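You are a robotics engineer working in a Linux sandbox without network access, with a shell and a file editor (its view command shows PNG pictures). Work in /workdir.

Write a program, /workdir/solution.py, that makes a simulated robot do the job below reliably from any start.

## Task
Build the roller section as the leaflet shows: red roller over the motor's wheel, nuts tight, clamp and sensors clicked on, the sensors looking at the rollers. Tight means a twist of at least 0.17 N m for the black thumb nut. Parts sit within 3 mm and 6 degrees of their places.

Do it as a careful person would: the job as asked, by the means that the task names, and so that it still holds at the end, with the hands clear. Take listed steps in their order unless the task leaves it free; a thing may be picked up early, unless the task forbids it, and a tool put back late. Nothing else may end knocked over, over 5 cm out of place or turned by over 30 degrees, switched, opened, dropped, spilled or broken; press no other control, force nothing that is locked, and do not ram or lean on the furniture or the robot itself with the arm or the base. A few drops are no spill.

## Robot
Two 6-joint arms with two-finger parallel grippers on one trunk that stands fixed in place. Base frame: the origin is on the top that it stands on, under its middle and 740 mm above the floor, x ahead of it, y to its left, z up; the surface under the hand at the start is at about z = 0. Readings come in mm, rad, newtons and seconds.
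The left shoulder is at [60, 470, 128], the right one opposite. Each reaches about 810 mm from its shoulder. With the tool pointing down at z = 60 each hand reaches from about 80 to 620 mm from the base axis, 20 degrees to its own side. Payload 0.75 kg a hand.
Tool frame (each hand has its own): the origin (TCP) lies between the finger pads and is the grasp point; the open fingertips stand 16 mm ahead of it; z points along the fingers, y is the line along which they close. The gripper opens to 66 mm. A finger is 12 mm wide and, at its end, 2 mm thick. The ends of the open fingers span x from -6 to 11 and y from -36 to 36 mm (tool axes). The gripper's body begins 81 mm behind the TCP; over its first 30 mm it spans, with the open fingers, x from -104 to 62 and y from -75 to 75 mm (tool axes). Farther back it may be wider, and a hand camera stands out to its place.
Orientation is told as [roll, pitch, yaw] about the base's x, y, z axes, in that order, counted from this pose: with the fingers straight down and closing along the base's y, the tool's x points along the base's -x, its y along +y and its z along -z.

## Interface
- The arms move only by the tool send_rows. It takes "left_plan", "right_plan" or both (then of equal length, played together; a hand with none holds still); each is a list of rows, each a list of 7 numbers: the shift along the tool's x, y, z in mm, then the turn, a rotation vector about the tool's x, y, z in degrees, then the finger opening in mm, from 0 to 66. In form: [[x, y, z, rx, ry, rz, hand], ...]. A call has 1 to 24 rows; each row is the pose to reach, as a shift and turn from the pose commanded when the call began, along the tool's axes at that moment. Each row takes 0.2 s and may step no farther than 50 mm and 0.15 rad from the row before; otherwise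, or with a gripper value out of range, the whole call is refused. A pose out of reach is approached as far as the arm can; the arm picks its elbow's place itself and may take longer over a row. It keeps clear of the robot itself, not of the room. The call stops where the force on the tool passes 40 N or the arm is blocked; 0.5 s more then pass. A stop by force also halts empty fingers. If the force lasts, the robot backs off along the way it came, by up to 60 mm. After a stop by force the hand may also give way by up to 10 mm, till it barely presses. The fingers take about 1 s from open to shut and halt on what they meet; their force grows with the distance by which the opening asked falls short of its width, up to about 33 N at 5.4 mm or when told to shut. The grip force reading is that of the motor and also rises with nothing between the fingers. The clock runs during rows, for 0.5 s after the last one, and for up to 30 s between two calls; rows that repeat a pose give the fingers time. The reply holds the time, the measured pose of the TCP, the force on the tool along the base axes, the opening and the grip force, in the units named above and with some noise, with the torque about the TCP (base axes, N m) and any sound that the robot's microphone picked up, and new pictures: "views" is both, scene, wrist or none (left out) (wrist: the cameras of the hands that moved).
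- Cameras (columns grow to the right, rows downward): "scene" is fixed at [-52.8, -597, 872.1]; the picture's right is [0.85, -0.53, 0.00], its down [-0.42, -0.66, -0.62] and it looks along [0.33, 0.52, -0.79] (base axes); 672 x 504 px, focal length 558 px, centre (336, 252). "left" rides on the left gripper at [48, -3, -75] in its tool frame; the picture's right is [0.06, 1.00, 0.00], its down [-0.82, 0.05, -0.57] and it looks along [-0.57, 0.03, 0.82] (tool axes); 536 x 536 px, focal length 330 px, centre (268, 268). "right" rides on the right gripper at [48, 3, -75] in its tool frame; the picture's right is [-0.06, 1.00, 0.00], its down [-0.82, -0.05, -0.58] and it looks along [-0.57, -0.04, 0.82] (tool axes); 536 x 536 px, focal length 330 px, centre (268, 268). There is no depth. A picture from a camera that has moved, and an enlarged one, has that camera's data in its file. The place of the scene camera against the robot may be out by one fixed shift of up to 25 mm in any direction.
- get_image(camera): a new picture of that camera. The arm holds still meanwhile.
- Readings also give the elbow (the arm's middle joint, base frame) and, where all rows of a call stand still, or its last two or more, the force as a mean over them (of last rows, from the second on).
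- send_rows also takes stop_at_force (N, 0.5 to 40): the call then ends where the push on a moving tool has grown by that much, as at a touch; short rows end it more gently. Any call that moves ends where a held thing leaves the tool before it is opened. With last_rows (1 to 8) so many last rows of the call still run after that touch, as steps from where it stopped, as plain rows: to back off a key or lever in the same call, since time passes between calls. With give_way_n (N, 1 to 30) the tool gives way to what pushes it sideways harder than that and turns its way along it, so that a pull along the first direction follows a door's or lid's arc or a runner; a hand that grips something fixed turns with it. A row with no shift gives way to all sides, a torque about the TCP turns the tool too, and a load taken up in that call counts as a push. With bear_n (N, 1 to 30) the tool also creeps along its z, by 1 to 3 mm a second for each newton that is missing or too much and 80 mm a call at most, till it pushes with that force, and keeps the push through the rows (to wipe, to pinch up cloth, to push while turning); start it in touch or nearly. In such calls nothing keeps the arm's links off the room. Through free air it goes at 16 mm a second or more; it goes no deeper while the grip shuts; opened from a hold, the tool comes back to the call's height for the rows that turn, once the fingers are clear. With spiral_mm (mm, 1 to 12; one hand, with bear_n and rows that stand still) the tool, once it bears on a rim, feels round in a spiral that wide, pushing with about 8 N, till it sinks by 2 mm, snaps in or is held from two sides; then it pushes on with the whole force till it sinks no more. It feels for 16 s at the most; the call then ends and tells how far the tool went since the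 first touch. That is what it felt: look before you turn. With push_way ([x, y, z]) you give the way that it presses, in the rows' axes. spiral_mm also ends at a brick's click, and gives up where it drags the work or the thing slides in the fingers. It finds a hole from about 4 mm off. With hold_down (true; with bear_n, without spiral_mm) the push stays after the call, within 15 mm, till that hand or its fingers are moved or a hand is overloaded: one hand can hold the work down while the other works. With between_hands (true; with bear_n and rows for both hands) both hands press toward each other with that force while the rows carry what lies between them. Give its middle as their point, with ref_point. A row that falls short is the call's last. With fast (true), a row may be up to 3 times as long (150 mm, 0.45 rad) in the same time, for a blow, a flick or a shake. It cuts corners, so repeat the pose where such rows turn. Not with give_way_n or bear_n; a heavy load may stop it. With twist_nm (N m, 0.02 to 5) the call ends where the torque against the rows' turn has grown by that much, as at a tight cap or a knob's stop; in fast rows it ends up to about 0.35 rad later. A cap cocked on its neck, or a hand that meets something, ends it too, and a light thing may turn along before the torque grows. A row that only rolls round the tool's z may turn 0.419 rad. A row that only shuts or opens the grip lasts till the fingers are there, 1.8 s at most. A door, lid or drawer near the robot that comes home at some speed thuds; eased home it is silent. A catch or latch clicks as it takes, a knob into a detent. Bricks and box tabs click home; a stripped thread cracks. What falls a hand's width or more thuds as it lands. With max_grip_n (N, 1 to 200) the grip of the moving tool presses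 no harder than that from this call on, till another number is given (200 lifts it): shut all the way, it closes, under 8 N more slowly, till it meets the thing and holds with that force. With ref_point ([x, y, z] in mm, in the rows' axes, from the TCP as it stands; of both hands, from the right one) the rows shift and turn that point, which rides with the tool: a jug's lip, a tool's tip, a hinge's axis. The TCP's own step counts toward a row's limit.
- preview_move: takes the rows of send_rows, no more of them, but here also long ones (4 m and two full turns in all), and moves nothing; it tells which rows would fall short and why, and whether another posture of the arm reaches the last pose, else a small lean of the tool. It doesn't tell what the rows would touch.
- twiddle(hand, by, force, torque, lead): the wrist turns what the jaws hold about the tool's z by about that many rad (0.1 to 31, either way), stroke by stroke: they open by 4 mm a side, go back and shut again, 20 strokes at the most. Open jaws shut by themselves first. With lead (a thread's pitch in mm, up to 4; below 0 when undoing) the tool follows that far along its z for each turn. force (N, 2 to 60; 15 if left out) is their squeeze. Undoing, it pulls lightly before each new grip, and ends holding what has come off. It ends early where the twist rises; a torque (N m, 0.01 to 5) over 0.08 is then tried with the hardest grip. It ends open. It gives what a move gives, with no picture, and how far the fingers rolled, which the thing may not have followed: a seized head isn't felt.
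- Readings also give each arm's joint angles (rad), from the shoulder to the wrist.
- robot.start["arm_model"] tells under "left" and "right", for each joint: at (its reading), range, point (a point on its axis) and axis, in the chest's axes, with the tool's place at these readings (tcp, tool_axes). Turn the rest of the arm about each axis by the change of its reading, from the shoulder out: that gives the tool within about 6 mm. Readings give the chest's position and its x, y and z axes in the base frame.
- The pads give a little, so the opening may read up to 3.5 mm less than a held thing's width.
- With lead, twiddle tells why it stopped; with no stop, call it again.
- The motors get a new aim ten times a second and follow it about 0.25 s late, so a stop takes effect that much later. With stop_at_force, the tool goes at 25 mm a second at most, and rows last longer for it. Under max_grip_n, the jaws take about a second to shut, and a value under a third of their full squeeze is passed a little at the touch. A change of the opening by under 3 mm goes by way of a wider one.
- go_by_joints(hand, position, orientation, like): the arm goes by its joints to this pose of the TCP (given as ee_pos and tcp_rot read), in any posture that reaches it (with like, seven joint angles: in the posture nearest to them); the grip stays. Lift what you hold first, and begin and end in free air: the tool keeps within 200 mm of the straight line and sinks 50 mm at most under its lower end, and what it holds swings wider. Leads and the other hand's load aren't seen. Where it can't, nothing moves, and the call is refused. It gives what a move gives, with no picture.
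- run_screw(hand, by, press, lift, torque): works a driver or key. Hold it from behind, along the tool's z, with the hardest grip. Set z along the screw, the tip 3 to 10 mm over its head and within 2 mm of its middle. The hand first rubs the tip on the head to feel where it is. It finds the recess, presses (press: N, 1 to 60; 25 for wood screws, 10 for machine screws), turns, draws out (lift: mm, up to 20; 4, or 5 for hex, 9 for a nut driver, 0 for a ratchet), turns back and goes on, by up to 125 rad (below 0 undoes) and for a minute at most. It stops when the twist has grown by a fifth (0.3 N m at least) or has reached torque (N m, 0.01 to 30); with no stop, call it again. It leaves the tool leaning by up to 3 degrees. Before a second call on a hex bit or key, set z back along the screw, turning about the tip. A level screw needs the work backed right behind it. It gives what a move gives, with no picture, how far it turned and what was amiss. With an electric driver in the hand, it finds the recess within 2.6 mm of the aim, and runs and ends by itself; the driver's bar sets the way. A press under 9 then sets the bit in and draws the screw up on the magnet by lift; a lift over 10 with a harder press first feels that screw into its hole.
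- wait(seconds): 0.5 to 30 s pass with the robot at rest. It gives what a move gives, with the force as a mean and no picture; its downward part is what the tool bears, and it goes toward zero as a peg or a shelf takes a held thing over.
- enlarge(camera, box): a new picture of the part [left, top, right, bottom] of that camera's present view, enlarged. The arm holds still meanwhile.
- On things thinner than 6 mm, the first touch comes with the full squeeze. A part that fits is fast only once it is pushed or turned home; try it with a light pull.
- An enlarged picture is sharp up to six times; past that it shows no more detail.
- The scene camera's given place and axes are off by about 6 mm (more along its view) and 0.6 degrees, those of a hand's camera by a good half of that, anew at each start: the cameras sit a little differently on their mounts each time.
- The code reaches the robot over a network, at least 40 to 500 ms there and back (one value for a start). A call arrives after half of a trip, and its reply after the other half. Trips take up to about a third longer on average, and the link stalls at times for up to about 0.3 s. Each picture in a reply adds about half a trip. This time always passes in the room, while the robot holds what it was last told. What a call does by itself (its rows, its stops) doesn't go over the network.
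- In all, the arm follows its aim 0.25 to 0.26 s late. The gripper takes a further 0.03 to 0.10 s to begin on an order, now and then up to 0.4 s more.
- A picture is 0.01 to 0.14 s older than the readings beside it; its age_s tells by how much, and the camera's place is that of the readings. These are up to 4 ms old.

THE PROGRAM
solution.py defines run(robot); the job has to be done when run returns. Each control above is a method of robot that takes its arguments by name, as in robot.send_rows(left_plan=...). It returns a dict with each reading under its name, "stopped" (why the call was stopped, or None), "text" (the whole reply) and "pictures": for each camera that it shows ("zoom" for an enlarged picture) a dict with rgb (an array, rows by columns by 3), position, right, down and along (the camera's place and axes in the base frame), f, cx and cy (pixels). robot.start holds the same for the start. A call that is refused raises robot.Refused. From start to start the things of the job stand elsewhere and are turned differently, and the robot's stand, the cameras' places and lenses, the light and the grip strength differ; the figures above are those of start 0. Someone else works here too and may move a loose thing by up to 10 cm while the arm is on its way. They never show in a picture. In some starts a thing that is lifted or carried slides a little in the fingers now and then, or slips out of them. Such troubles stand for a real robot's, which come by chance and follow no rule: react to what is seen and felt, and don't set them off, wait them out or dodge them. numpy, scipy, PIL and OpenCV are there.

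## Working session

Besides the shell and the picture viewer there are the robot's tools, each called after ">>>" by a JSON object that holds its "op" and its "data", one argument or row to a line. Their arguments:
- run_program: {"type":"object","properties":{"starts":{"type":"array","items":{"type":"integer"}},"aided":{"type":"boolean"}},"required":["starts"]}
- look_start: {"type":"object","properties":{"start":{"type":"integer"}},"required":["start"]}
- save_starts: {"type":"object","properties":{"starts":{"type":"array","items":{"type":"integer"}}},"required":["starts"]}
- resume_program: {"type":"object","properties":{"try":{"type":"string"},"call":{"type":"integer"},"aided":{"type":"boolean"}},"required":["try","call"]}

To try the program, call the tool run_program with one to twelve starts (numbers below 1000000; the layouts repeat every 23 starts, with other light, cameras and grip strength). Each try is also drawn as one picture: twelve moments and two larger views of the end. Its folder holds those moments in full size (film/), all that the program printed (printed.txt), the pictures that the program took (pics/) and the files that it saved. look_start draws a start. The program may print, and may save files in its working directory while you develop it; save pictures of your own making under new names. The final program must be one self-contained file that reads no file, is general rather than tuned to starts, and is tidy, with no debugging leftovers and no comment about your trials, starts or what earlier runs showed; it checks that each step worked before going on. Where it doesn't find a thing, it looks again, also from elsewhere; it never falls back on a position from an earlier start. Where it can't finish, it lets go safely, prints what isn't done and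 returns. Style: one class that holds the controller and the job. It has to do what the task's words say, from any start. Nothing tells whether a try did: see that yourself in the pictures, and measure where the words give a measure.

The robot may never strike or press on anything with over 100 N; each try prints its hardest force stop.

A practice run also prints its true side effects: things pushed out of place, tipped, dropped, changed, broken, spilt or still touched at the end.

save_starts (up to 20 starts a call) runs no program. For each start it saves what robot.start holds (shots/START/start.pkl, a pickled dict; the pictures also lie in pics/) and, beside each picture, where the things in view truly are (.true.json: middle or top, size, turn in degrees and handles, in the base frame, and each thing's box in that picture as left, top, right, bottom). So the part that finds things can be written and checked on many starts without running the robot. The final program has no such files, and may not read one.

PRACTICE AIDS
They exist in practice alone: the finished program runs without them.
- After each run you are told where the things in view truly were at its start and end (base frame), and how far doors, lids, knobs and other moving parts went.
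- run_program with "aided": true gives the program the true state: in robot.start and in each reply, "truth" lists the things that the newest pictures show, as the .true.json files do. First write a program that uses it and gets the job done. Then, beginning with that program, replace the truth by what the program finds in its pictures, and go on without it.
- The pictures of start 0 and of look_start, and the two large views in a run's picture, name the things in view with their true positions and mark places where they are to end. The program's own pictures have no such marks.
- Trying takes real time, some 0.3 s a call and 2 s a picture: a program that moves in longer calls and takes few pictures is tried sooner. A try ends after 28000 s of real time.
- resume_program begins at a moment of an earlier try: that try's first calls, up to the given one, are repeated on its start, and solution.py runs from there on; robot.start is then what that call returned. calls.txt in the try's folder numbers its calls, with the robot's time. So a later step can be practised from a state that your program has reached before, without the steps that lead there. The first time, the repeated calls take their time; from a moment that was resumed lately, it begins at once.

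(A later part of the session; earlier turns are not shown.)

```bash
cd /workdir/src; cat c1_belief.py; cat c2_move.py
```

```text
# ------------------------------------------------------------------------------------------ job
STIFFNESS = np.array([43.0, 265.0, 227.0, 10.0, 37.0, 10.4])  # N m/rad of each joint's servo
SAG = np.array([0.0, 2.45, 1.9, 10.0, 3.0, 0.0]) * 1e-3  # rad per N m of weight
FRICTION = np.array([2.2, 10.0, 6.6, 2.5, 3.0, 2.9]) * 1e-3  # rad that an aim must lead for the joint to move
SCATTER = np.array([1.1, 1.2, 2.2, 1.8, 2.0, 1.8]) * 1e-3  # rad by which a small move misses
DRAG_COV = np.array([np.diag([f / 2, f / 4]) ** 2 for f in FRICTION])  # of the middle and the size of that lead
SLACK = spread(0.6, 0.15)  # what the arm's model leaves unexplained
SLIP = spread((4, 0.7, 4), (2, 10, 2))  # how a part may slide in the fingers
GRIP = spread(0.3, (1.0, 1.0, 0.5))  # how a part may settle in the fingers as it is lifted
GAP = 3.5  # the height over a seat's rim from which the last look is taken
STROKE, TIGHT = np.radians(92), 0.23  # how far a nut is turned at a time, and the twist (N m) that it has to take
NEAR = 230.0  # within this distance a picture tells for sure whether a part is there
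TRIES = 7
NUDGES = [(0, 0), (0, 0), (0.7, 0), (-0.7, 0), (0, 0.6), (0, -0.6), (0, 1.2), (0, -1.2), (1.4, 0), (-1.4, 0),
          (0.8, 0.8), (-0.8, -0.8), (0.8, -0.8), (-0.8, 0.8)]  # where to feel for a seat, along the tool's x and y
PLACES = [(460, 210, 0), (530, 400, 0), (350, 350, 0), (200, 300, 0), (290, 250, 90), (290, 420, 30), (420, 330, 60),
          (600, 330, 0), (170, 200, 60), (170, 40, 0), (450, 60, 0), (420, 500, 0)]  # where to look: x, y and yaw


class RollerSection:
    """The controller and the job. A step that fails raises RuntimeError."""

    def __init__(self, robot):
        self.robot = robot
        self.cov, self.nodes = np.zeros((0, 0)), []
        self.arms = [self.new_arm(side) for side in ("left", "right")]
        self.plate = self.new_node(np.eye(4), SLACK, name="plate", kind=PLATE, known=False, astray=False)
        self.parts = [self.new_node(np.eye(4), SLACK, name=name, kind=kind, known=False, astray=False, seat=None,
                                    homes=[]) for name, kind in KINDS.items() for _ in range(kind.count)]
        self.clicked, self.mishaps, self.done, self.middle = False, [], 0, 0.0
        self.read(robot.start)

    # ------------------------------------------------------------ what is believed
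    def new_node(self, T, cov, parent=None, **more):
        """A pose in the filter, told in its parent's axes."""
        node = Bag(T=T, parent=parent, span=slice(len(self.cov), len(self.cov) + len(cov)), **more)
        self.cov = block_diag(self.cov, cov)
        self.nodes.append(node)
        return node

    def new_arm(self, side):
        start = self.robot.start
        arm = Bag(side=side, sign=1 if side == "left" else -1, chain=read_chain(start, side), q=None, aim=None,
                  opening=WIDE, held=None, grasp=None, parked=False)
        arm.foot, arm.drag, arm.drag_cov = arm.chain.point[0] * (1, 1, 0), np.zeros((6, 2)), DRAG_COV.copy()
        arm.mount = inv(self.tool_reading(start, side)) @ as_picture(start["pictures"][side]).told
        errors = np.r_[np.radians([0.7, 0.7, 0.7, 2, 2, 2.5]), [0.004] * 6, np.radians([0.05, 0.2, 0.5, 0.5])]
        arm.wrist = self.new_node(None, np.diag(errors ** 2), arm=arm, errors=np.zeros(len(errors)))
        arm.tool = self.new_node(np.eye(4), SLACK, arm.wrist)
        arm.camera = self.new_node(arm.mount, spread((2.6, 2.6, 5), 0.22), arm.tool)
        return arm

    def bend(self, arm, q):
        """How the true joint angles depend on the arm's error terms."""
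        return np.c_[np.eye(6), np.diag(q - arm.chain.at), np.diag(weight_torques(arm.chain, q))[:, 1:5]]

    def slopes(self, node):
        """A node's pose in the base frame, and its Jacobian by the filter's state."""
        G = np.zeros((6, len(self.cov)))
        if node is None:
            return np.eye(4), G
        if node.T is None:
            bend = self.bend(node.arm, node.arm.q)
            T, J, _ = forward(node.arm.chain, node.arm.q + bend @ node.errors)
            G[:, node.span] = adjoint(pose(turn=T[:3, :3].T)) @ J @ bend
            return T, G
        T, G = self.slopes(node.parent)
        G = adjoint(inv(node.T)) @ G
        G[:, node.span] += np.eye(6)
        return T @ node.T, G

    def where(self, node):
        return self.slopes(node)[0]

    def relative(self, node, viewer):
        """A node's pose in another's axes, with its Jacobian."""
        (A, GA), (B, GB) = self.slopes(viewer), self.slopes(node)
        T = inv(A) @ B
        return T, GB - adjoint(inv(T)) @ GA

    def loosen(self, node, cov):
        self.cov[node.span, node.span] += cov

    def restart(self, node, parent, T, cov):
        """Forgets what was believed about a node."""
        node.parent, node.T = parent, T
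        self.cov[node.span] = self.cov[:, node.span] = 0
        self.loosen(node, cov)

    def attach(self, node, parent):
        """From now on the node moves with this parent."""
        A = np.eye(len(self.cov))
        node.T, A[node.span] = self.relative(node, parent)
        node.parent, self.cov = parent, A @ self.cov @ A.T

    def things(self):
        return [node for node in [self.plate] + self.parts if node.known]

    def loose(self, name=None):
        """The known parts that lie about."""
        return [part for part in self.parts if part.known and part.parent is None and name in (None, part.name)]

    def missing(self, names):
        return [part for part in self.parts if part.name in names and not part.known]

    def scene(self, arm, but=None):
        """The fingers and the known things, in the axes of the arm's camera. Rollers lie on a dark tray."""
        view = inv(self.where(arm.camera))
        others = [node for node in self.things() if node is not but]
        scene = [(fingers(round(arm.width * 2) / 2), inv(arm.camera.T))]
        scene += [(node.kind.model, view @ self.where(node)) for node in others]
        for node in others + [but]:
            if node and node.parent is None and ON_TRAY in node.kind.rests and -2 < node.T[2, 3] - ON_TRAY < 6:
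                scene.append((TRAY, view @ flat(*node.T[:2, 3], 0, yaw_of(node.T @ turned(z=90)) - 90)))
        return scene

    def measure(self, arm, picture, node, more=0.0, search=None):
        """Fits a node's model to a picture, where the filter expects it; more widens that expectation."""
        T, H = self.relative(node, arm.camera)
        if node is arm.tool:
            model, others = fingers(round(arm.width, 1), "black"), self.scene(arm)[1:]
        else:
            model, others = node.kind.model, self.scene(arm, node)
        S = H @ self.cov @ H.T + more + spread(0.02, 0.005)
        found = fit(picture, model, T, S, others, search)
        found.node, found.more, found.H, found.S, found.move = node, more, H, S, six(inv(T) @ found.T)
        return found

    def accept(self, found):
        """Takes a measurement into the filter."""
        self.loosen(found.node, found.more)
        gain = self.cov @ found.H.T @ np.linalg.inv(found.S)
        change = gain @ found.move
        self.cov -= gain @ (found.S - found.cov) @ gain.T
        self.cov = (self.cov + self.cov.T) / 2
        for node in self.nodes:
            if node.T is None:
                node.errors = node.errors + change[node.span]
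            else:
                node.T = node.T @ step(change[node.span])

    def observe(self, arm, picture, node, least=0.55, search=None):
        """Measures a node and, where the picture bears it out, takes that in."""
        found = self.measure(arm, picture, node, search=search)
        if found.support > least:
            self.accept(found)
        return found.support > least

    def follow(self, arm, picture, part, more):
        """Measures a part that should have stayed put but may have shifted by more. Returns its support."""
        firm, free = self.measure(arm, picture, part), self.measure(arm, picture, part, more)
        pixels = np.percentile(np.abs(free.slopes @ six(inv(firm.T) @ free.T)), 90)
        found = free if free.support > firm.support + (0.05 if pixels > 1.5 else 0.12) else firm
        if found.support > 0.3:
            self.accept(found)
        return found.support

    # ------------------------------------------------------------ readings and pictures
    @staticmethod
    def tool_reading(reply, side):
        turn = Rotation.from_euler("xyz", reply[side + "_tcp_rot"]).as_matrix()
        return pose(reply[side + "_ee_pos"], turn @ TOOL_DOWN)

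    def read(self, reply):
        """Takes in a reply's readings; the joint angles are sharpened by the tool's pose."""
        self.reply = reply
        for sound in re.findall(r"snap|pop", str(reply.get("heard"))):
            self.clicked = sound == "snap"
        for arm in self.arms:
            q = np.array(reply[arm.side + "_joint angles"], float)[JOINTS]
            T, J, _ = forward(arm.chain, q)
            weights = np.r_[[1 / 0.07] * 3, [1 / 0.0006] * 3]
            rows = np.vstack([J * weights[:, None], np.eye(6) / 0.0005])
            miss = np.r_[between(T, self.tool_reading(reply, arm.side)) * weights, np.zeros(6)]
            self.arrive(arm, q + np.linalg.lstsq(rows, miss, rcond=None)[0])
            arm.width = float(reply[arm.side + "_width"])
        return reply

    def arrive(self, arm, q):
        """The farther an arm has gone, the less its local errors are known."""
        if arm.q is not None:
            gone = length((q - arm.q) * (1.5, 1.5, 0.7, 1, 0.7, 0.4))
            keep, span = np.exp(-gone / 0.8), arm.tool.span
            arm.tool.T = step(six(arm.tool.T) * keep)
            self.cov[span] *= keep
            self.cov[:, span] *= keep
            self.loosen(arm.tool, (1 - keep ** 2) * SLACK)
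            arm.drag_cov += DRAG_COV * (0.004 + 0.24 * min(gone, 1))
        arm.q = q

    def look(self, arm):
        """A new picture of the hand's camera, with fresh readings."""
        self.play(arm, [arm.aim], views="wrist")
        return as_picture(self.reply["pictures"][arm.side])
    # ------------------------------------------------------------ moving
    def joints_for(self, arm, T, near=None):
        """The joint readings at which the tool truly has this pose, or None."""
        chain, goal, q = arm.chain, T @ inv(arm.tool.T), near
        if near is None:
            q = np.array([0.0, 0.2, 1.3, 0.0, 1.6, 0.0])
            heading = lambda P: np.arctan2(*(P[:2, 3] - chain.point[0, :2])[::-1])
            q[0] = (heading(goal) - heading(forward(chain, q)[0])) * chain.axis[0, 2]
            now, J, _ = forward(chain, q)
            q[ROLL] = between(now, goal)[3:] @ J[3:, ROLL]
        true = backward(chain, goal, q)
        if true is None:
            return None
        if near is None:
            true[ROLL] = wrap(true[ROLL], 2 * np.pi)
        q = true - arm.wrist.errors[:6]
        return true - self.bend(arm, q) @ arm.wrist.errors

    def reaches(self, arm, T, elbow=0.6):
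        """The joint readings for a pose that is well within reach, or None. The upper arm mustn't lean far back."""
        q = self.joints_for(arm, T)
        if q is not None and q[ELBOW] > elbow and q[SHOULDER] > -0.75:
            if (q > arm.chain.limits[:, 0] + 0.1).all() and (q < arm.chain.limits[:, 1] - 0.1).all():
                return q
        return None

    def foot_gap(self, arm, q, opening, aside=0.0):
        """How far the fingers are from the zone round the arm's foot that the robot keeps them out of."""
        edges = [(2.5 + e * t, aside + s * (opening / 2 - 2 + 26 * t), 16 - 78 * t)
                 for t in np.linspace(0, 1, 13) for e in (-36, 22) for s in (-1, 1)]
        x, y, z = (put(forward(arm.chain, self.aim_for(arm, q))[0], edges) - arm.foot).T
        radius = np.interp(np.degrees(np.arctan2(arm.sign * y, x)), list(FOOT), list(FOOT.values()))
        return np.maximum(np.hypot(x, y) - radius, z - FOOT_TOP).min()

    def wall_gap(self, arm, q):
        """How far the top of the upper arm, which leans back for a near pose, is from the side wall."""
        _, J, points = forward(arm.chain, q)
        top = points[SHOULDER, 1] + 300 * np.sin(q[SHOULDER]) * np.cross(J[3:, SHOULDER], UP)[1]
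        return self.middle + SIDE_WALL - 30 - top

    def keep_off(self):
        return [moved(s, flat(0, self.middle)) for s in ROOM] + STANDS

    def aim_for(self, arm, q, way=0.0):
        """The joint aims that hold the arm at q, or that bring it there against friction going this way."""
        return q - SAG * weight_torques(arm.chain, q) - arm.drag[:, 0] + way * (FRICTION + arm.drag[:, 1])

    def play(self, arm, poses, **options):
        """Sends commanded poses as the rows of one call."""
        rows = [six(inv(arm.aim) @ T) * np.r_[1, 1, 1, [180 / np.pi] * 3] for T in poses]
        plan = [row.round(6).tolist() + [float(arm.opening)] for row in rows]
        self.read(self.robot.send_rows(**{arm.side + "_plan": plan}, **options))
        arm.aim, arm.parked = poses[-1], False
        if self.reply["stopped"] or "out of reach" in self.reply["text"]:
            arm.aim = self.tool_reading(self.reply, arm.side)
            raise RuntimeError(f"the {arm.side} arm didn't get there: {self.reply['stopped'] or 'out of reach'}")

    def send(self, arm, aims, **options):
        """Plays joint aims, in rows that are short enough."""
        poses = [arm.aim]
        for aim in aims:
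            last = poses[-1]
            change = six(inv(last) @ forward(arm.chain, aim)[0])
            n = int(max(length(change[:3]) / 48, length(change[3:]) / (0.42 if "fast" in options else 0.14))) + 1
            poses += [last @ step(change * k / n) for k in range(1, n + 1)]
        for k in range(1, len(poses), 20):
            self.play(arm, poses[k:k + 20], **options)

    def jump(self, arm, q):
        """Goes to these joint readings by the robot's own path, which also makes the commanded pose known."""
        T = forward(arm.chain, self.aim_for(arm, q))[0]
        angles = Rotation.from_matrix(T[:3, :3] @ TOOL_DOWN).as_euler("xyz")
        self.read(self.robot.go_by_joints(hand=arm.side, position=T[:3, 3].tolist(), orientation=angles.tolist(),
                                          like=np.insert(q, 2, 0.0).tolist()))
        arm.aim = self.tool_reading(self.reply, arm.side) if self.reply["stopped"] else T

    def start_afresh(self, arm, lift):
        """Lifts the tool, makes sure of its commanded pose and forgets what was learned about the friction."""
        with contextlib.suppress(RuntimeError):
            self.move(arm, raised(self.where(arm.tool), lift), pace=10, free=False)
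        arm.drag, arm.drag_cov = np.zeros((6, 2)), DRAG_COV.copy()
        self.jump(arm, arm.q)

    def drive(self, arm, path, free=True):
        """Leads the joints along a path and leaves them in the middle of their friction. In free air it learns it."""
        aims, way, last, begin = [], np.zeros(6), arm.q, arm.q
        for q in path:
            moves = np.abs(q - last) > 3e-4
            way, last = np.where(moves, np.sign(q - last), way), np.where(moves, q, last)
            aims.append(self.aim_for(arm, q, way))
        self.send(arm, aims + [aims[-1]] * 2 + [self.aim_for(arm, path[-1])])
        for j in np.flatnonzero(way * free):
            slope, cov = np.array([1.0, -way[j]]), arm.drag_cov[j]
            noise = SCATTER[j] * (1 if abs(path[-1][j] - begin[j]) < 0.03 else 2)
            gain = cov @ slope / (slope @ cov @ slope + noise ** 2)
            arm.drag[j] += gain * np.clip(arm.q[j] - path[-1][j], -FRICTION[j] - noise, FRICTION[j] + noise)
            arm.drag[j, 1] = np.clip(arm.drag[j, 1], -0.6 * FRICTION[j], FRICTION[j])
            cov -= np.outer(gain, slope @ cov)

    def line(self, arm, q, A, B, pace):
        """Joint readings along the straight line from pose A, at q, to pose B, as near as reach and wall allow."""
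        inward = unit((arm.chain.point[0] - B[:3, 3]) * (1, 1, 0))
        ends = (self.joints_for(arm, pose(inward * short) @ B) for short in range(0, 80, 8))
        end = next((end for end in ends if end is not None and end[ELBOW] > 0.35), None)
        if end is None:
            raise RuntimeError(f"the {arm.side} arm can't reach there")
        turn = max(np.abs(end - q).max(), length(between(A, B)[3:]))
        n = int(1.3 * max(length(B[:3, 3] - A[:3, 3]) / pace, turn / 0.13)) + 2
        path, first, last = [], *(forward(arm.chain, at)[0] for at in (q, end))
        for t in np.arange(1, n + 1) / n:
            t -= 0.05 * np.sin(2 * np.pi * t)
            near = q + t * (end - q)
            T = pose(first[:3, 3] + t * (last[:3, 3] - first[:3, 3]), forward(arm.chain, near)[0][:3, :3])
            outward = unit((T[:3, 3] - arm.foot) * (1, 1, 0))
            tries = (backward(arm.chain, pose(outward * wide) @ T, near) for wide in range(0, 150, 3))
            path.append(next((at for at in tries if at is not None and self.wall_gap(arm, at) > 0), near))
        return path

    def move(self, arm, *goals, pace=35.0, free=True):
        """Takes the tool through these poses along straight lines."""
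        path, A = [arm.q], self.where(arm.tool)
        for B in goals:
            path += self.line(arm, path[-1], A, B, pace)
            A = B
        self.drive(arm, path[1:], free)

    def servo(self, arm, goal, points=((0, 0, 0),), tolerance=0.4, gap=0.0):
        """Lines these points of the tool up with where they are at the goal, which a dip by the gap then reaches.

        Small moves scatter, so it uses few joints and goes on till one comes out well.
        """
        arms = np.asarray(points, float) @ goal[:3, :3].T
        rows = [np.c_[np.eye(3), -skew(r)] / [[tolerance], [tolerance], [1.5]] / np.sqrt(len(arms)) for r in arms]
        rows = np.vstack(rows + [np.c_[np.zeros((3, 3)), np.eye(3) / np.radians(1.5)]])
        for count in range(20):
            J = forward(arm.chain, arm.q)[1]
            swing, height = J[:, SHOULDER] / J[2, SHOULDER], np.eye(6)[2]
            W = np.vstack([rows - np.outer(rows @ swing, height), height / 1.8])
            miss = W @ (between(self.where(arm.tool), goal) + gap * swing)
            if length(miss) < 1 + 0.04 * count + 0.2 * max(0, count - 12):
                return
            options = []
            for chosen in list(itertools.product((False, True), repeat=6))[1:]:
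                j, change = np.flatnonzero(chosen), np.zeros(6)
                A = W @ J[:, j]
                change[j] = np.linalg.lstsq(A, miss, rcond=None)[0]
                options.append((length(A @ change[j] - miss) ** 2 + 0.5 * ((A * SCATTER[j]) ** 2).sum(), change))
            self.drive(arm, [arm.q + min(options, key=lambda option: option[0])[1]])
        raise RuntimeError(f"the {arm.side} arm doesn't settle")

    def dip(self, arm, depth):
        """Lowers the tool by the shoulder alone, so that the other joints stay where they are."""
        change = -depth / forward(arm.chain, arm.q)[1][2, SHOULDER] * np.eye(6)[SHOULDER]
        self.drive(arm, [arm.q + change * t for t in (0.5, 1.0)], free=depth < 0)

    def bearing(self, arm, force):
        """The joint aims at which the tool, where it stands, pushes straight down with this force (N)."""
        lead = -force * forward(arm.chain, arm.q)[1][2] * 1e-3 / STIFFNESS
        return self.aim_for(arm, arm.q, np.clip(lead / FRICTION, -1, 1) * (np.arange(6) < 3)) + lead

    def press(self, arm, force):
        """Pushes down, then eases off to a light touch, slowly enough that the hand doesn't spring up."""
        self.send(arm, [self.bearing(arm, force * t) for t in (0.2, 0.4, 0.6, 0.8, 1, 1, 1)])
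        self.send(arm, [self.bearing(arm, light) for light in np.linspace(force, 2, 7)[1:]])

    def roll(self, arm, angle, force=0.0):
        """Turns the upright tool clockwise, pushing down with this force. Returns the twist (N m) that it meets."""
        way = -np.sign(forward(arm.chain, arm.q)[1][5, ROLL])
        aim = self.bearing(arm, force) + way * angle * np.eye(6)[ROLL]
        self.send(arm, [aim] * 2, fast=True)
        return way * (aim - self.aim_for(arm, arm.q))[ROLL] * STIFFNESS[ROLL]

    def set_fingers(self, arm, opening):
        arm.opening = opening
        self.play(arm, [arm.aim])

    def relief(self):
        """The height of the known things on a 5 mm grid, widened by a margin."""
        things = [node for node in self.things() if all(node is not arm.held for arm in self.arms)]
        solids = [put(T, s.corners) for node in things for T in [self.where(node)] for s in node.kind.model.solids]
        solids.sort(key=lambda corners: corners[:, 2].max())
        heights = draw(np.zeros((300, 180), np.float32), [c[:, :2] / 5 + (10, 150) for c in solids],
                       [float(c[:, 2].max()) for c in solids])
        return cv2.dilate(heights, cv2.getStructuringElement(cv2.MORPH_ELLIPSE, (9, 9)))

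    def headroom(self, arm, A, B):
        """The height at which the tool, with what it holds, clears everything between two poses."""
        points = np.array([(x, s * (max(arm.width, arm.opening) / 2 + y), z)
                           for s in (-1, 0, 1) for x, y, z in ((3, 2, 16), (-12, 14, -15), (15, 14, -15))])
        if arm.held:
            points = np.vstack([points, put(arm.held.T, arm.held.kind.model.rows[::20, :3])])
        relief, need = self.relief(), 0.0
        q = self.joints_for(arm, A)
        poses = [A, B] + [forward(arm.chain, at)[0] for at in self.line(arm, arm.q if q is None else q, A, B, 20)]
        for T in poses:
            P = put(T, points)
            column, row = np.clip(P[:, :2] / 5 + (10, 150), 0, (179, 299)).astype(int).T
            floor = np.maximum(relief[row, column], 25 if arm.held else 60)
            need = max(need, (floor - P[:, 2]).max() + T[2, 3] + 16)
        return need

    def route(self, arm, goal):
        """Poses that lead up as far as needed, across and down to the goal, wide of the back wall and the foot."""
        way = [self.where(arm.tool), goal]
        if length(way[0][:2, 3] - goal[:2, 3]) > 80:
            for T in way[:]:
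                out = (T[:3, 3] - arm.foot) * (1, 1, 0)
                if T[0, 3] > 500 or length(out) < 190:
                    way.insert(-1, pose((440 - T[0, 3], 0, 0) if T[0, 3] > 500 else unit(out) * 215 - out) @ T)
        needs = [self.headroom(arm, A, B) for A, B in zip(way, way[1:])]
        lifts = [max(0, max(needs[max(0, k - 1):k + 1]) - T[2, 3]) for k, T in enumerate(way)]
        high = [raised(T, lift) for T, lift in zip(way, lifts)]
        return high[int(lifts[0] < 3):len(high) - int(lifts[-1] < 3)] + [goal]

    def travel(self, arm, goal):
        """Takes an arm to the goal, with the other one out of its way."""
        for other in self.arms:
            if other is not arm:
                self.park(other)
        self.move(arm, *self.route(arm, goal))

    def park(self, arm):
        if not arm.parked:
            goal = flat(290, 400 * arm.sign, 190, -20 * arm.sign) @ pose(turn=TOOL_DOWN)
            self.move(arm, *self.route(arm, goal))
            arm.parked = True

    def view(self, arm, at, distance, yaw=0.0, pitches=(10, 0, -10, -20, -30), lean=0.0):
        """Takes the camera to where it has this point in the clear part of its picture; False if it can't."""
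        ray = arm.camera.T[:3, :3] @ unit(np.array([0, -0.33, 1.0]))
        for pitch in pitches:
            R = (turned(z=yaw) @ turned(lean, pitch))[:3, :3] @ TOOL_DOWN
            T = pose(at - R @ (arm.camera.T[:3, 3] + distance * ray), R)
            q, hand = self.reaches(arm, T), put(T, hand_points(WIDE))
            room = min(clearance(self.keep_off(), hand).min(), hand[:, 2].min())
            if q is not None and min(room, self.foot_gap(arm, q, WIDE), self.wall_gap(arm, q)) > 15:
                arm.opening = WIDE
                self.travel(arm, T)
                return True
        return False
```

```bash
cd /workdir/runs; for s in 0 1 2 3 4 5 6 7; do echo "=== $s"; wc -l 026_start$s/dev.txt; grep -n "====\|tip_back\|FAILED\|attempt\|rror" 026_start$s/dev.txt | cut -c1-200 | head -20; done; cat ../src/hook.py
```

```text
=== 0
227 026_start0/dev.txt
97:==== surveyed 63
98:==== trial pink_frame:0:35 63
125:#95 t=238 cpu=18 tip_back 
142:#116 t=293 cpu=23 tip_back 
158:#137 t=351 cpu=27 tip_back 
174:#157 t=406 cpu=31 tip_back 
176:  !! tip_back: the right arm didn't get there: stopped in row 7 (right hand): the force on the tool passed its limit at 42 N (the readings are from after the stop); the commanded pose is now the m
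185:    job.attempt(job.fetch, name, spot)
187:  File "solution.py", line 1777, in attempt
202:AttributeError: 'NoneType' object has no attribute 'width'
204:left errors [ 0.39  0.74 -0.88 -1.88  1.17  2.99] [-0.27 -0.31  0.14  0.03  0.08 -0.01] [-0.02 -0.05 -0.01  0.08] mount [-1.41 1.24 0.58 | -0.32 -0.09 -0.12] drag [[-0.2, -5.1, 2.9, 1.0, -0.8, -0.
205:right errors [ 0.67  0.24  0.43 -0.99 -1.31 -2.71] [-0.06  0.18  0.1   0.06  0.06 -0.04] [ 0.03 -0.1  -0.09  0.04] mount [4.59 -1.15 -0.70 | 0.06 0.10 -0.42] drag [[0.5, -0.3, 1.5, 0.4, 1.3, 0.6],
=== 1
196 026_start1/dev.txt
87:==== surveyed 63
88:==== trial nut:55:0 63
130:==== trial nut:0:45 100
173:left errors [-0.04  0.17 -0.14 -0.1   0.25  3.71] [ 0.04 -0.1   0.06  0.07 -0.04  0.  ] [-0.01 -0.04 -0.14  0.01] mount [5.30 -2.04 5.05 | -0.48 0.24 -0.11] drag [[-0.7, -4.8, 4.1, 0.0, -1.3, -2.0
174:right errors [-0.45  0.2  -0.19  1.03  0.28 -1.06] [-0.09 -0.12 -0.03  0.04  0.    0.04] [-0.02  0.02 -0.1   0.04] mount [-2.22 3.11 -1.28 | -0.08 -0.10 -0.27] drag [[-0.0, -2.0, 1.6, -1.5, 0.3, -
=== 2
20006 026_start2/dev.txt
92:==== surveyed 63
93:==== trial sensor:50:0 63
10757:FAILED sensor:50:0 the sensor is out of reach
10760:==== trial sensor:0:50 669
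19979:FAILED sensor:0:50 no sensor is found
19983:left errors [ 1.05  0.02 -0.26 -1.89  0.38 -0.07] [-0.17 -0.11  0.15  0.08  0.28 -0.03] [ 0.01  0.08 -0.05  0.09] mount [0.39 -1.55 2.14 | -0.00 0.02 -0.29] drag [[0.0, 0.1, -1.1, -0.3, 0.3, 0.7
19984:right errors [-1.21  0.02  0.61  2.1   3.41 -2.39] [ 0.36  0.42 -0.24  0.08  0.25  0.03] [-0.04 -0.21 -0.04  0.31] mount [2.17 4.28 0.71 | -0.28 -0.05 -0.05] drag [[-1.4, -1.9, -0.7, 0.4, 2.3, -
=== 3
374 026_start3/dev.txt
91:==== surveyed 63
92:==== trial clamp:50:0 63
199:==== trial clamp:0:50 101
265:#135 t=328 cpu=26 tip_back 
305:#152 t=368 cpu=28 tip_back 
351:left errors [ 0.07  0.16 -0.28  0.88 -1.01  1.78] [-0.07 -0.04 -0.05 -0.03  0.13  0.03] [-0.01  0.05  0.04  0.13] mount [-3.72 2.25 7.83 | 0.20 0.14 0.01] drag [[0.0, -4.6, 1.6, -1.6, 0.7, -1.5], 
352:right errors [-0.11  0.03  0.08 -0.71  0.17  2.18] [ 0.07 -0.06 -0.02  0.05  0.21  0.03] [-0.01  0.02 -0.12 -0.03] mount [-0.18 -5.10 6.06 | -0.16 -0.12 0.15] drag [[-0.8, -1.1, -0.5, 0.1, -0.2, -
=== 4
409 026_start4/dev.txt
96:==== surveyed 80
97:==== trial rail:0:55 80
129:#108 t=296 cpu=17 tip_back 
154:#124 t=338 cpu=19 tip_back 
179:#142 t=383 cpu=21 tip_back 
204:#158 t=424 cpu=22 tip_back 
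229:#174 t=466 cpu=24 tip_back 
254:#195 t=524 cpu=27 tip_back 
279:#214 t=577 cpu=29 tip_back 
304:#233 t=632 cpu=32 tip_back 
328:#253 t=688 cpu=35 tip_back 
358:#273 t=743 cpu=38 tip_back 
367:    job.attempt(job.fetch, name, spot)
369:  File "solution.py", line 1777, in attempt
384:AttributeError: 'NoneType' object has no attribute 'width'
386:left errors [-0.25 -0.26 -0.51  2.5  -0.34 -2.85] [-0.04 -0.14 -0.19  0.07  0.    0.01] [-0.01  0.22 -0.12  0.03] mount [-2.64 0.51 -0.54 | 0.24 -0.27 -0.06] drag [[2.7, -0.9, 3.6, -2.1, -1.5, 2.6
387:right errors [-0.3  -0.01  0.52 -1.21  2.33  0.04] [ 0.1  -0.   -0.19 -0.03  0.18  0.02] [-0.02  0.01  0.09  0.25] mount [2.53 2.13 -0.57 | 0.31 0.10 -0.01] drag [[0.4, -2.0, -0.3, 0.1, -2.5, 0.6]
=== 5
339 026_start5/dev.txt
81:==== surveyed 63
82:==== trial motor:0:55 63
114:#90 t=236 cpu=16 tip_back 
134:#108 t=286 cpu=21 tip_back 
153:#123 t=328 cpu=25 tip_back 
172:#138 t=370 cpu=29 tip_back 
191:#153 t=412 cpu=34 tip_back 
210:#168 t=455 cpu=38 tip_back 
229:#183 t=497 cpu=43 tip_back 
249:#197 t=538 cpu=49 tip_back 
269:#212 t=581 cpu=54 tip_back 
288:#226 t=623 cpu=60 tip_back 
297:    job.attempt(job.fetch, name, spot)
299:  File "solution.py", line 1777, in attempt
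314:AttributeError: 'NoneType' object has no attribute 'width'
316:left errors [ 0.37  0.59 -0.34 -1.88  0.67 -3.23] [-0.35 -0.3   0.1   0.03  0.03  0.01] [-0.03 -0.06 -0.06 -0.05] mount [-1.39 -0.07 -0.08 | 0.21 0.21 -0.26] drag [[-1.2, -1.9, 1.3, 0.6, 0.5, -1.8
317:right errors [ 0.45  0.82 -0.83 -0.7   0.08 -1.43] [-0.14 -0.13  0.04  0.02  0.2   0.02] [-0.02 -0.04 -0.11  0.21] mount [4.60 -3.21 -5.81 | -0.02 -0.07 0.08] drag [[0.3, 1.7, 1.2, 0.5, 0.1, -0.3]
=== 6
149 026_start6/dev.txt
88:==== surveyed 63
89:==== trial green_frame:0:-35 63
126:left errors [-1.84 -0.32  0.41  5.21  1.49 -2.41] [0.08 0.04 0.05 0.05 0.02 0.03] [-0.02 -0.05 -0.12 -0.03] mount [0.01 -1.06 -7.48 | 0.18 0.27 0.02] drag [[-0.8, -1.5, 2.0, -0.9, 1.0, -0.1], [-0.
127:right errors [ 0.79 -0.3   0.37 -2.22  0.39  1.45] [ 0.22  0.13 -0.35 -0.09  0.11  0.04] [0.01 0.16 0.18 0.11] mount [-0.34 2.45 -3.26 | -0.18 -0.10 -0.16] drag [[0.1, -2.6, 0.3, -0.7, 0.5, -0.4],
=== 7
12692 026_start7/dev.txt
96:==== surveyed 77
97:==== trial sensor:-55:0 77
189:#107 t=299 cpu=32 tip_back 
278:#126 t=361 cpu=49 tip_back 
397:#145 t=433 cpu=76 tip_back 
508:#162 t=493 cpu=95 tip_back 
664:#184 t=573 cpu=123 tip_back 
778:#202 t=635 cpu=142 tip_back 
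1522:#274 t=1057 cpu=383 tip_back 
1635:#291 t=1118 cpu=402 tip_back 
1755:#308 t=1180 cpu=423 tip_back 
1865:#329 t=1245 cpu=441 tip_back 
1975:#346 t=1306 cpu=460 tip_back 
2076:#365 t=1370 cpu=479 tip_back 
2346:#416 t=1604 cpu=595 tip_back 
3044:#489 t=2016 cpu=822 tip_back 
3158:#505 t=2076 cpu=842 tip_back 
3271:#522 t=2138 cpu=863 tip_back 
3410:#543 t=2210 cpu=886 tip_back 
9590:FAILED sensor:-55:0 no sensor is found
import pickle, time, traceback, sys, copy
from PIL import Image
np.set_printoptions(suppress=True, linewidth=200, precision=2)
LOG = dict(drive=[], meas=[], pics=[], calls=[])
_f = open('dev.txt', 'w')
def say(*a):
    print(*a, file=_f, flush=True)
def s6(v): return '[' + ' '.join('%.2f' % x for x in v[:3]) + ' | ' + ' '.join('%.2f' % x for x in np.degrees(v[3:])) + ']'
class Spy:
    def __init__(s, robot): s._r = robot; s.start = robot.start; s.Refused = robot.Refused; s.n = 0; s.t = 0; s.raw = []
    def __getattr__(s, name):
        f = getattr(s._r, name)
        def g(**k):
            s.n += 1
            r = f(**k)
            s.t = r.get('t', s.t)
            for p in r.get('pictures', {}).values(): s.raw.append({a: b for a, b in p.items() if a != 'rgb'}); s.raw[-1]['n'] = s.n
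            LOG['calls'].append((s.n, name, k, {a: b for a, b in r.items() if a not in ('pictures', 'truth')}))
            t = r.get('text', '')
            extra = [l for l in t.split('\n') if l and 'joints allow' not in l and 'stops so far' not in l and not l.startswith(('t:', 'left_', 'right_', 'chest', 'picture', 'Picture'))]
            if (r.get('stopped') or extra): say('   #%d %s:' % (s.n, name), r.get('stopped'), ' / '.join(extra)[:400])
            return r
        return g
class Dev(RollerSection):
    def look(s, arm):
        p = super().look(arm)
        p.n = s.robot.n
        return p
    def measure(s, arm, pictures, node, *a, **k):
        f = super().measure(arm, pictures, node, *a, **k)
        name = 'fingers' if node is arm.tool else 'plate' if node is s.plate else node.name
        ns = [getattr(pictures, 'n', 0)]
        rec = dict(n=ns, side=arm.side, name=name, T=f.T, guess=f.T @ inv(step(f.move)), S=f.S, cov=f.cov, support=f.support, count=f.count, q=arm.q.copy(), width=arm.width,
                   camera=s.where(arm.camera), mount=arm.camera.T.copy(), held=arm.held.name if arm.held else None, taken=False, wide=np.any(f.more),
                   things=[(p.name, s.where(p), p.parent is s.plate, p is node) for p in s.parts if p.known], plate=s.where(s.plate))
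        f.rec = rec; LOG['meas'].append(rec)
        say('   pic', ns, arm.side[0], name, 'sup %.2f n %d' % (f.support, f.count), 'move', s6(f.move), 'sd', s6(np.sqrt(np.diag(f.cov))), 'wide' if np.any(f.more) else '')
        return f
    def accept(s, f):
        f.rec['taken'] = True
        super().accept(f)
    def drive(s, arm, path, free=True):
        q0, drag = arm.q.copy(), arm.drag.copy()
        try: super().drive(arm, path, free)
        finally: LOG['drive'].append(dict(n=s.robot.n, side=arm.side, q0=q0, path=np.array(path), q=arm.q.copy(), drag=drag, free=free, held=arm.held.name if arm.held else None))
    def servo(s, arm, goal, *a, **k):
        n, m0 = s.robot.n, between(s.where(arm.tool), goal)
        ok = super().servo(arm, goal, *a, **k)
        say('   #%d servo' % s.robot.n, s.robot.n - n, 'calls from', s6(m0), 'to', s6(between(s.where(arm.tool), goal)))
        return ok
    def mount(s, *a, **k):
        state = {a: b for a, b in vars(s).items() if a not in ('robot', 'reply')}
        first = not os.path.exists('state_%d.pkl' % s.done)
        if first: pickle.dump(state, open('state_%d.pkl' % s.done, 'wb'))
        say('==== step' if first else '==== again', s.done, a[0], 'call', s.robot.n)
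        try: super().mount(*a, **k)
        except Exception as e:
            say('  !!! mount', type(e).__name__, e); print('[%d %s]' % (s.done, str(e)[:28])); raise
    def lay(s, part, T):
        if part.astray and not part.known and any(part is p for p in s.parts): say('   found', part.name, T[:3, 3].round(1), 'up', T[2, :3].round(2))
        super().lay(part, T)
    def set_fingers(s, arm, opening):
        super().set_fingers(arm, opening)
        if arm.held or not arm.grasp or arm.grasp.width != 24: say('   #%d fingers' % s.robot.n, opening, '->', arm.width, s.reply[arm.side + '_finger_force'])
    def roll(s, arm, angle, force=0.0):
        t = super().roll(arm, angle, force)
        if angle > 0: say('   #%d roll %.2f twist %.2f' % (s.robot.n, angle, t), 'tool', s6(six(inv(s.where(s.plate)) @ s.where(arm.tool)))[:22], 'w', arm.width)
        return t
    def sight(s, arm, guides):
        super().sight(arm, guides)
        say('   held in plate', s6(six(inv(s.where(s.plate)) @ s.where(arm.held))), 'F', s.reply[arm.side + '_ft_force'], 'w', arm.width)
    def approach(s, way):
        say('#%d t=%.0f cpu=%.0f pick' % (s.robot.n, s.robot.t, time.process_time()), way.arm.side, way.part.name, 'cost %.2f' % way.cost, s6(between(pose(turn=TOOL_DOWN), way.part.T @ way.turn @ way.grasp.T)), 'w', way.grasp.width, 'at', way.part.T[:3, 3], 'aside', way.aside, 'RELAY' if way.spot is not None else '', way.which)
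        ok = super().approach(way)
        say('   picked', ok)
        return ok
def _wrap(name):
    f = getattr(RollerSection, name)
    def g(s, *a, **k):
        words = [getattr(x, 'side', None) or getattr(x, 'name', None) or (x if isinstance(x, (str, int, float)) else '') for x in a]
        say('#%d t=%.0f cpu=%.0f %s' % (s.robot.n, s.robot.t, time.process_time(), name), *words)
        try: return f(s, *a, **k)
        except RuntimeError as e:
            say('  !! %s: %s' % (name, e)); raise
    setattr(Dev, name, g)
for _n in ('find_plate', 'calibrate', 'survey', 'insert', 'set_down', 'release', 'press', 'tighten', 'inspect', 'search', 'relays', 'recover', 'start_afresh', 'dip', 'fetch', 'push_home', 'withdraw', 'tip_back'):
    if hasattr(RollerSection, _n): _wrap(_n)
exec(open('/workdir/src/experiments.py').read())
def run(robot):
    spy = Spy(robot)
    if len(DEV) > 1 and DEV[1].endswith('.pkl'):
        job = Dev.__new__(Dev); vars(job).update(pickle.load(open(DEV.pop(1), 'rb'))); job.robot = spy
        for p in job.parts: p.kind = KINDS[p.name]
        job.plate.kind = PLATE; job.reply = robot.start
    else: job = Dev(spy)
    try:
        globals()[DEV[0]](job, *DEV[1:]) if DEV else job.build()
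    except Exception:
        say(traceback.format_exc()); print(traceback.format_exc()[-300:])
    finally:
        for a in job.arms: say(a.side, 'errors', np.degrees(a.wrist.errors[:6]), a.wrist.errors[6:12] * 100, np.degrees(a.wrist.errors[12:]), 'mount', s6(six(inv(a.mount) @ a.camera.T)), 'drag', (a.drag.T * 1000).round(1).tolist())
        say('plate', s6(six(job.plate.T)))
        for p in job.parts: say(p.name, p.known, s6(six(job.where(p))), 'mounted ' + s6(six(inv(p.seat) @ p.T)) if p.seat is not None else '')
        say('calls', spy.n, 't', spy.t, 'cpu', time.process_time())
        LOG['raw'] = spy.raw; LOG['chains'] = {a.side: vars(a.chain) for a in job.arms}; LOG['mounts'] = {a.side: a.mount for a in job.arms}
        pickle.dump(LOG, open('log.pkl', 'wb'))
```

```bash
cd /workdir/runs; sed -n 97,185p 026_start4/dev.txt | cut -c1-220; sed -n 240,330p 026_start3/dev.txt | grep -v "^   pic" | cut -c1-200; ls 026_start4/pics | sed -n 20,60p | tr '\n' ' '; cat ../dev/v.py
```

```text
==== trial rail:0:55 80
#80 t=225 cpu=14 fetch rail 
#80 t=225 cpu=14 pick right rail cost 0.20 [300.03 -228.84 19.00 | 0.00 0.00 -3.60] w 12 at [ 297.03 -228.65   -0.  ] aside 0  grasps
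   pic [83] r nut sup 0.73 n 24 move [-0.29 -0.24 0.09 | -0.02 -0.05 1.06] sd [1.10 0.25 0.78 | 0.28 0.25 4.48] 
   pic [83] r rail sup 0.94 n 153 move [0.38 1.17 0.08 | -0.00 -0.02 -0.05] sd [0.79 0.07 0.71 | 0.28 0.24 0.05] 
   pic [85] r rail sup 0.99 n 173 move [0.21 -0.49 0.33 | -0.01 0.05 0.05] sd [0.75 0.07 0.59 | 0.28 0.20 0.04] 
   pic [87] r rail sup 0.99 n 178 move [0.08 0.22 0.09 | -0.00 -0.02 -0.00] sd [0.72 0.06 0.51 | 0.28 0.17 0.03] 
   #88 servo 1 calls from [0.37 0.59 -0.31 | 0.09 -0.06 0.26] to [-0.01 -0.36 -0.47 | -0.15 0.02 0.16]
   picked True
   #89 fingers 0 -> 10.7 24.6
   pic [90] r rail sup 0.99 n 150 move [-0.19 0.07 0.15 | -0.00 0.01 -0.04] sd [0.82 0.09 0.49 | 0.41 0.22 0.04] 
   #94 fingers 66 -> 66.1 0.1
#95 t=261 cpu=14 fetch rail 
#95 t=261 cpu=14 search   320
   pic [97] r plate sup 0.95 n 484 move [0.24 0.62 -0.01 | 0.02 -0.01 -0.01] sd [0.20 0.26 0.41 | 0.10 0.09 0.07] 
   pic [97] r rail sup 0.96 n 87 move [-1.60 2.13 -0.93 | -12.99 0.96 0.28] sd [1.81 2.02 0.44 | 1.16 0.61 2.83] 
   pic [97] r rail sup 0.97 n 85 move [3.58 -1.66 -0.58 | 8.80 0.84 0.08] sd [1.97 3.96 0.77 | 2.89 0.52 2.62] 
   pic [97] r rail sup 0.68 n 98 move [-6.05 -0.35 1.13 | -9.40 0.19 0.85] sd [1.18 0.45 1.29 | 2.86 2.71 0.57] 
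   found rail [198.5   0.9   4.3] up [ 0.    0.99 -0.15]
#97 t=267 cpu=16 search   210
#97 t=267 cpu=16 search   170
   pic [101] l plate sup 0.89 n 480 move [-0.05 0.28 0.24 | 0.01 0.02 -0.02] sd [0.13 0.16 0.22 | 0.11 0.10 0.08] 
   pic [101] l rail sup 0.98 n 97 move [1.47 -0.81 0.01 | -0.69 -1.31 -0.08] sd [1.38 0.37 0.23 | 2.62 0.12 1.24] 
   pic [101] l rail sup 0.98 n 100 move [-1.36 -0.65 0.01 | 1.48 -1.32 0.24] sd [1.12 0.37 0.23 | 2.59 0.09 1.02] 
   pic [101] l rail sup 0.65 n 121 move [1.33 -0.05 -0.70 | -0.55 0.09 -1.30] sd [1.34 0.54 0.25 | 2.87 1.34 0.13] 
   found rail [196.7   2.4   5.3] up [ 0.    1.   -0.03]
#101 t=281 cpu=17 pick left rail cost 0.09 [193.68 -0.64 30.28 | 1.01 -1.32 -88.31] w -12.0 at [196.74   2.35   5.35] aside 0  touches
   pic [104] l rail sup 0.98 n 145 move [-3.49 2.73 -0.05 | -0.73 0.04 0.29] sd [3.59 2.36 0.38 | 4.27 0.05 0.93] 
   pic [106] l rail sup 0.98 n 110 move [0.96 -0.77 0.17 | -1.26 0.03 -0.29] sd [2.06 1.19 0.33 | 3.60 0.06 0.51] 
   pic [108] l rail sup 0.98 n 110 move [-0.09 -0.14 -0.33 | -0.43 0.03 0.03] sd [1.91 0.99 0.30 | 3.38 0.05 0.46] 
   #108 servo 0 calls from [0.24 0.19 1.08 | -0.29 0.58 -0.04] to [0.24 0.19 1.08 | -0.29 0.58 -0.04]
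   picked True
#108 t=296 cpu=17 tip_back 
#111 t=307 cpu=17 search   320
   pic [114] l plate sup 0.96 n 498 move [0.17 0.51 0.31 | 0.09 -0.00 -0.00] sd [0.22 0.18 0.40 | 0.11 0.10 0.06] 
   pic [114] l rail sup 0.96 n 57 move [0.17 -1.26 0.13 | -2.42 -0.05 0.56] sd [1.52 0.86 0.25 | 3.02 0.19 2.81] 
   pic [114] l rail sup 0.96 n 57 move [-0.19 -0.73 -0.12 | 2.63 -0.05 -0.51] sd [1.49 0.78 0.25 | 3.03 0.18 2.81] 
   pic [114] l rail sup 0.82 n 73 move [0.72 -0.29 -0.69 | -1.99 0.52 -0.14] sd [0.31 0.58 0.60 | 3.08 0.96 0.09] 
   pic [114] l rail sup 0.51 n 85 move [1.53 0.31 -1.93 | -2.15 -3.74 -3.24] sd [0.90 0.65 1.84 | 1.26 2.36 0.67] 
   pic [114] l rail sup 0.51 n 94 move [-5.24 0.55 -0.33 | -1.53 -2.45 -2.91] sd [1.00 0.60 1.90 | 1.28 2.78 0.71] 
   pic [114] l rail sup 0.43 n 101 move [3.11 0.88 -3.21 | -2.44 -2.88 -3.02] sd [1.46 1.10 3.72 | 1.28 4.21 1.17] 
   pic [114] l rail sup 0.32 n 101 move [-2.91 1.42 -3.60 | -2.26 -0.93 -2.51] sd [2.71 1.10 3.73 | 1.28 4.49 1.24] 
   pic [114] l rail sup 0.36 n 92 move [3.99 1.32 -3.78 | -2.44 0.54 -2.13] sd [2.86 1.02 3.30 | 1.27 3.89 1.11] 
   found rail [200.2   2.3   5.3] up [-0.01  1.   -0.05]
#114 t=315 cpu=18 search   210
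#114 t=315 cpu=18 search   170
   pic [116] l plate sup 0.94 n 481 move [-0.23 -0.01 0.02 | -0.05 0.01 0.01] sd [0.13 0.14 0.20 | 0.11 0.09 0.07] 
   pic [116] l rail sup 0.98 n 100 move [0.00 -0.80 0.02 | -1.57 -0.05 0.54] sd [1.14 0.33 0.19 | 2.23 0.09 1.03] 
   pic [116] l rail sup 0.98 n 100 move [0.32 -0.49 0.03 | 1.45 -0.02 -0.83] sd [1.12 0.37 0.23 | 2.59 0.08 1.03] 
   pic [116] l rail sup 0.95 n 122 move [0.51 -0.07 -0.62 | -0.91 -0.10 -0.09] sd [0.23 0.50 0.18 | 2.56 0.30 0.04] 
   found rail [200.1   1.6   5.5] up [-0.01  1.   -0.03]
#116 t=320 cpu=19 pick left rail cost 0.10 [197.12 -1.93 30.40 | 1.79 -0.44 -87.02] w -12.0 at [200.07   1.59   5.51] aside 0  touches
   pic [119] l rail sup 0.98 n 141 move [-3.56 1.77 -0.11 | 0.08 -0.03 1.42] sd [3.45 2.42 0.38 | 4.29 0.05 0.97] 
   pic [121] l rail sup 0.98 n 110 move [1.76 -1.04 0.30 | -0.85 -0.00 -0.61] sd [2.10 1.26 0.36 | 3.98 0.05 0.57] 
   pic [123] l rail sup 0.98 n 110 move [-0.37 -0.03 -0.38 | -0.39 0.00 0.12] sd [1.84 0.99 0.30 | 3.40 0.05 0.48] 
   #124 servo 1 calls from [0.03 -0.75 1.19 | -0.22 0.30 0.18] to [0.17 -0.08 0.72 | -0.07 0.31 -0.22]
   picked True
#124 t=338 cpu=19 tip_back 
#127 t=349 cpu=19 search   320
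   pic [130] l plate sup 0.95 n 506 move [0.07 0.26 0.18 | 0.05 0.02 -0.03] sd [0.21 0.18 0.40 | 0.11 0.10 0.06] 
   pic [130] l rail sup 0.96 n 57 move [0.27 -1.40 0.04 | -1.66 1.04 0.13] sd [1.53 0.82 0.25 | 3.02 0.19 2.82] 
   pic [130] l rail sup 0.96 n 57 move [-0.58 -1.02 -0.02 | 1.89 1.02 0.07] sd [1.50 0.75 0.25 | 3.04 0.19 2.83] 
   pic [130] l rail sup 0.69 n 120 move [0.56 -0.34 -0.81 | -2.17 0.26 1.01] sd [1.08 0.22 0.95 | 1.69 2.46 0.15] 
   pic [130] l rail sup 0.45 n 95 move [0.17 -2.71 -2.90 | -1.90 -4.35 -4.51] sd [0.82 0.69 2.25 | 1.27 2.26 0.58] 
   pic [130] l rail sup 0.52 n 94 move [0.29 -2.49 -3.59 | -2.55 -6.41 -5.07] sd [1.02 0.67 2.13 | 1.25 2.27 0.63] 
   pic [130] l rail sup 0.40 n 106 move [-3.27 -2.02 -3.89 | -2.39 -3.69 -4.40] sd [1.06 0.50 1.48 | 1.29 3.03 0.83] 
   pic [130] l rail sup 0.29 n 105 move [-2.15 -1.92 -3.67 | -2.11 -1.82 -3.89] sd [3.03 1.01 3.59 | 1.31 4.31 1.12] 
   pic [130] l rail sup 0.34 n 94 move [-8.49 -1.25 -4.23 | -1.97 0.45 -3.36] sd [1.46 0.87 2.96 | 1.27 3.01 0.80] 
   found rail [204.5   2.6   5. ] up [ 0.    1.   -0.03]
#130 t=356 cpu=20 search   210
#130 t=356 cpu=20 search   170
   pic [132] l plate sup 0.95 n 482 move [-0.18 0.02 -0.12 | -0.06 -0.00 0.01] sd [0.12 0.14 0.20 | 0.11 0.09 0.07] 
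   pic [132] l rail sup 0.99 n 185 move [-0.92 -0.67 0.07 | -1.16 1.08 0.18] sd [0.92 0.34 0.04 | 0.93 0.06 0.83] 
   pic [132] l rail sup 0.99 n 180 move [0.61 -0.41 -0.04 | 0.89 1.07 -0.10] sd [0.92 0.26 0.04 | 1.00 0.06 0.83] 
   pic [132] l rail sup 0.73 n 205 move [-0.74 -0.14 -0.50 | -0.83 -0.13 1.07] sd [0.87 0.13 0.30 | 1.04 0.87 0.07] 
   found rail [204.5   2.4   5.6] up [-0.    1.   -0.02]
#132 t=362 cpu=20 pick left rail cost 0.07 [201.86 -0.83 30.54 | 0.78 -0.59 -85.93] w -12.0 at [204.53   2.41   5.59] aside 0  touches
   pic [135] l rail sup 0.98 n 146 move [-3.54 2.55 0.37 | -0.62 -0.03 0.63] sd [3.50 2.36 0.38 | 4.28 0.05 0.93] 
   pic [137] l rail sup 0.98 n 108 move [1.38 -0.93 0.13 | -0.56 0.01 -0.43] sd [2.05 1.20 0.32 | 3.60 0.05 0.54] 
   pic [139] l rail sup 0.98 n 106 move [-0.39 0.18 -0.14 | -0.10 0.00 0.03] sd [1.86 0.99 0.28 | 3.14 0.05 0.46] 
   #142 servo 3 calls from [1.03 0.24 1.64 | -0.29 0.13 0.17] to [-0.15 0.39 -0.23 | -0.32 0.39 -0.05]
   picked True
#142 t=383 cpu=21 tip_back 
#145 t=394 cpu=21 search   320
   pic [148] l plate sup 0.92 n 514 move [-0.09 0.39 0.20 | 0.08 0.02 0.03] sd [0.22 0.17 0.40 | 0.11 0.10 0.06] 
   pic [148] l rail sup 0.98 n 104 move [-2.77 -1.17 0.10 | -1.37 1.02 -0.26] sd [1.32 0.99 0.08 | 1.62 0.14 2.43] 
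   pic [148] l rail sup 0.98 n 104 move [2.53 -0.89 -0.08 | 1.45 1.02 0.30] sd [1.30 0.85 0.08 | 1.63 0.14 2.43] 
   pic [148] l rail sup 0.69 n 120 move [-2.69 -0.21 -0.95 | -1.18 0.24 1.03] sd [1.11 0.22 0.96 | 1.70 2.55 0.16] 
   pic [148] l rail sup 0.23 n 110 move [-1.80 -9.03 -2.93 | -7.42 -1.09 -5.97] sd [0.74 0.60 2.00 | 1.68 2.28 0.55] 
   found clamp [218.1  -0.4  34.6] up [ 0.02  0.09 -1.  ]
#120 t=294 cpu=24 pick right clamp cost 0.27 [198.72 9.73 52.07 | -3.38 -4.66 88.72] w -12.0 at [218.14  -0.41  34.6 ] aside 0  touches
#123 t=302 cpu=25 search   170
   found clamp [218.   -0.   35.6] up [ 0.    0.22 -0.97]
#126 t=309 cpu=25 pick left clamp cost 0.65 [196.26 3.96 50.14 | 10.20 -10.04 -89.67] w -12.0 at [218.04  -0.04  35.62] aside 0  touches
   #135 servo 1 calls from [-0.43 1.35 -0.26 | 0.21 0.21 -0.09] to [0.03 0.36 0.04 | -0.15 0.04 0.04]
#135 t=328 cpu=26 tip_back 
#139 t=342 cpu=26 search   320
   found clamp [223.3   4.4  13.8] up [-0.2   0.98 -0.04]
#142 t=349 cpu=27 search   210
#142 t=349 cpu=27 search   170
   found clamp [218.5  40.9   8.8] up [ 0.98 -0.22 -0.04]
#144 t=354 cpu=28 pick left clamp cost 0.67 [201.71 22.80 30.97 | 12.53 -4.95 -61.19] w -12.0 at [218.54  40.93   8.85] aside 0  touches
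   #152 servo 1 calls from [-1.49 0.15 0.33 | 0.08 -0.14 0.09] to [-0.27 0.13 0.40 | 0.08 -0.48 0.01]
#152 t=368 cpu=28 tip_back 
#155 t=379 cpu=28 search   320
   found clamp [210.2  76.7  22.3] up [0.11 0.97 0.22]
#157 t=385 cpu=29 search   210
#157 t=385 cpu=29 search   170
024_left.png 027_left.json 027_left.png 031_left.json 031_left.png 035_right.json 035_right.png 038_right.json 038_right.png 041_right.json 041_right.png 044_right.json 044_right.png 046_right.json 046_right.png 051_right.json 051_right.png 054_right.json 054_right.png 058_right.json 058_right.png 061_right.json 061_right.png 064_right.json 064_right.png 066_right.json 066_right.png 069_right.json 069_right.png 073_left.json 073_left.png 076_left.json 076_left.png 078_left.json 078_left.png 081_left.json 081_left.png 083_left.json 083_left.png 086_left.json 086_left.png """v.py RUN cols scale n n ... [box=l,t,r,b] [raw] [names=a,b]"""
from tools import *
r=Run(sys.argv[1]); cols=int(sys.argv[2]); sc=float(sys.argv[3])
opt=dict(a.split('=') for a in sys.argv[4:] if '=' in a); ims=[]
for a in sys.argv[4:]:
    if '=' in a: continue
    raw=a.endswith('r'); n=int(a.rstrip('r')); n=min(r.files,key=lambda k:abs(k-n))
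    if raw: im=Image.open(r.files[n]).convert('RGB').rotate(180).resize((int(536*sc),)*2,Image.BICUBIC)
    else: im=show(r,n,opt['names'].split(',') if 'names' in opt else None,max(1,int(sc))).resize((int(536*sc),)*2,Image.BICUBIC)
    if 'box' in opt: im=im.crop([int(float(x)*sc) for x in opt['box'].split(',')])
    if 'gain' in opt: im=im.point(lambda v:int(255*(v/255)**float(opt['gain'])))
    ImageDraw.Draw(im).text((3,13),str(n),fill=(255,255,0)); ims.append(im)
mont(ims,cols)
```

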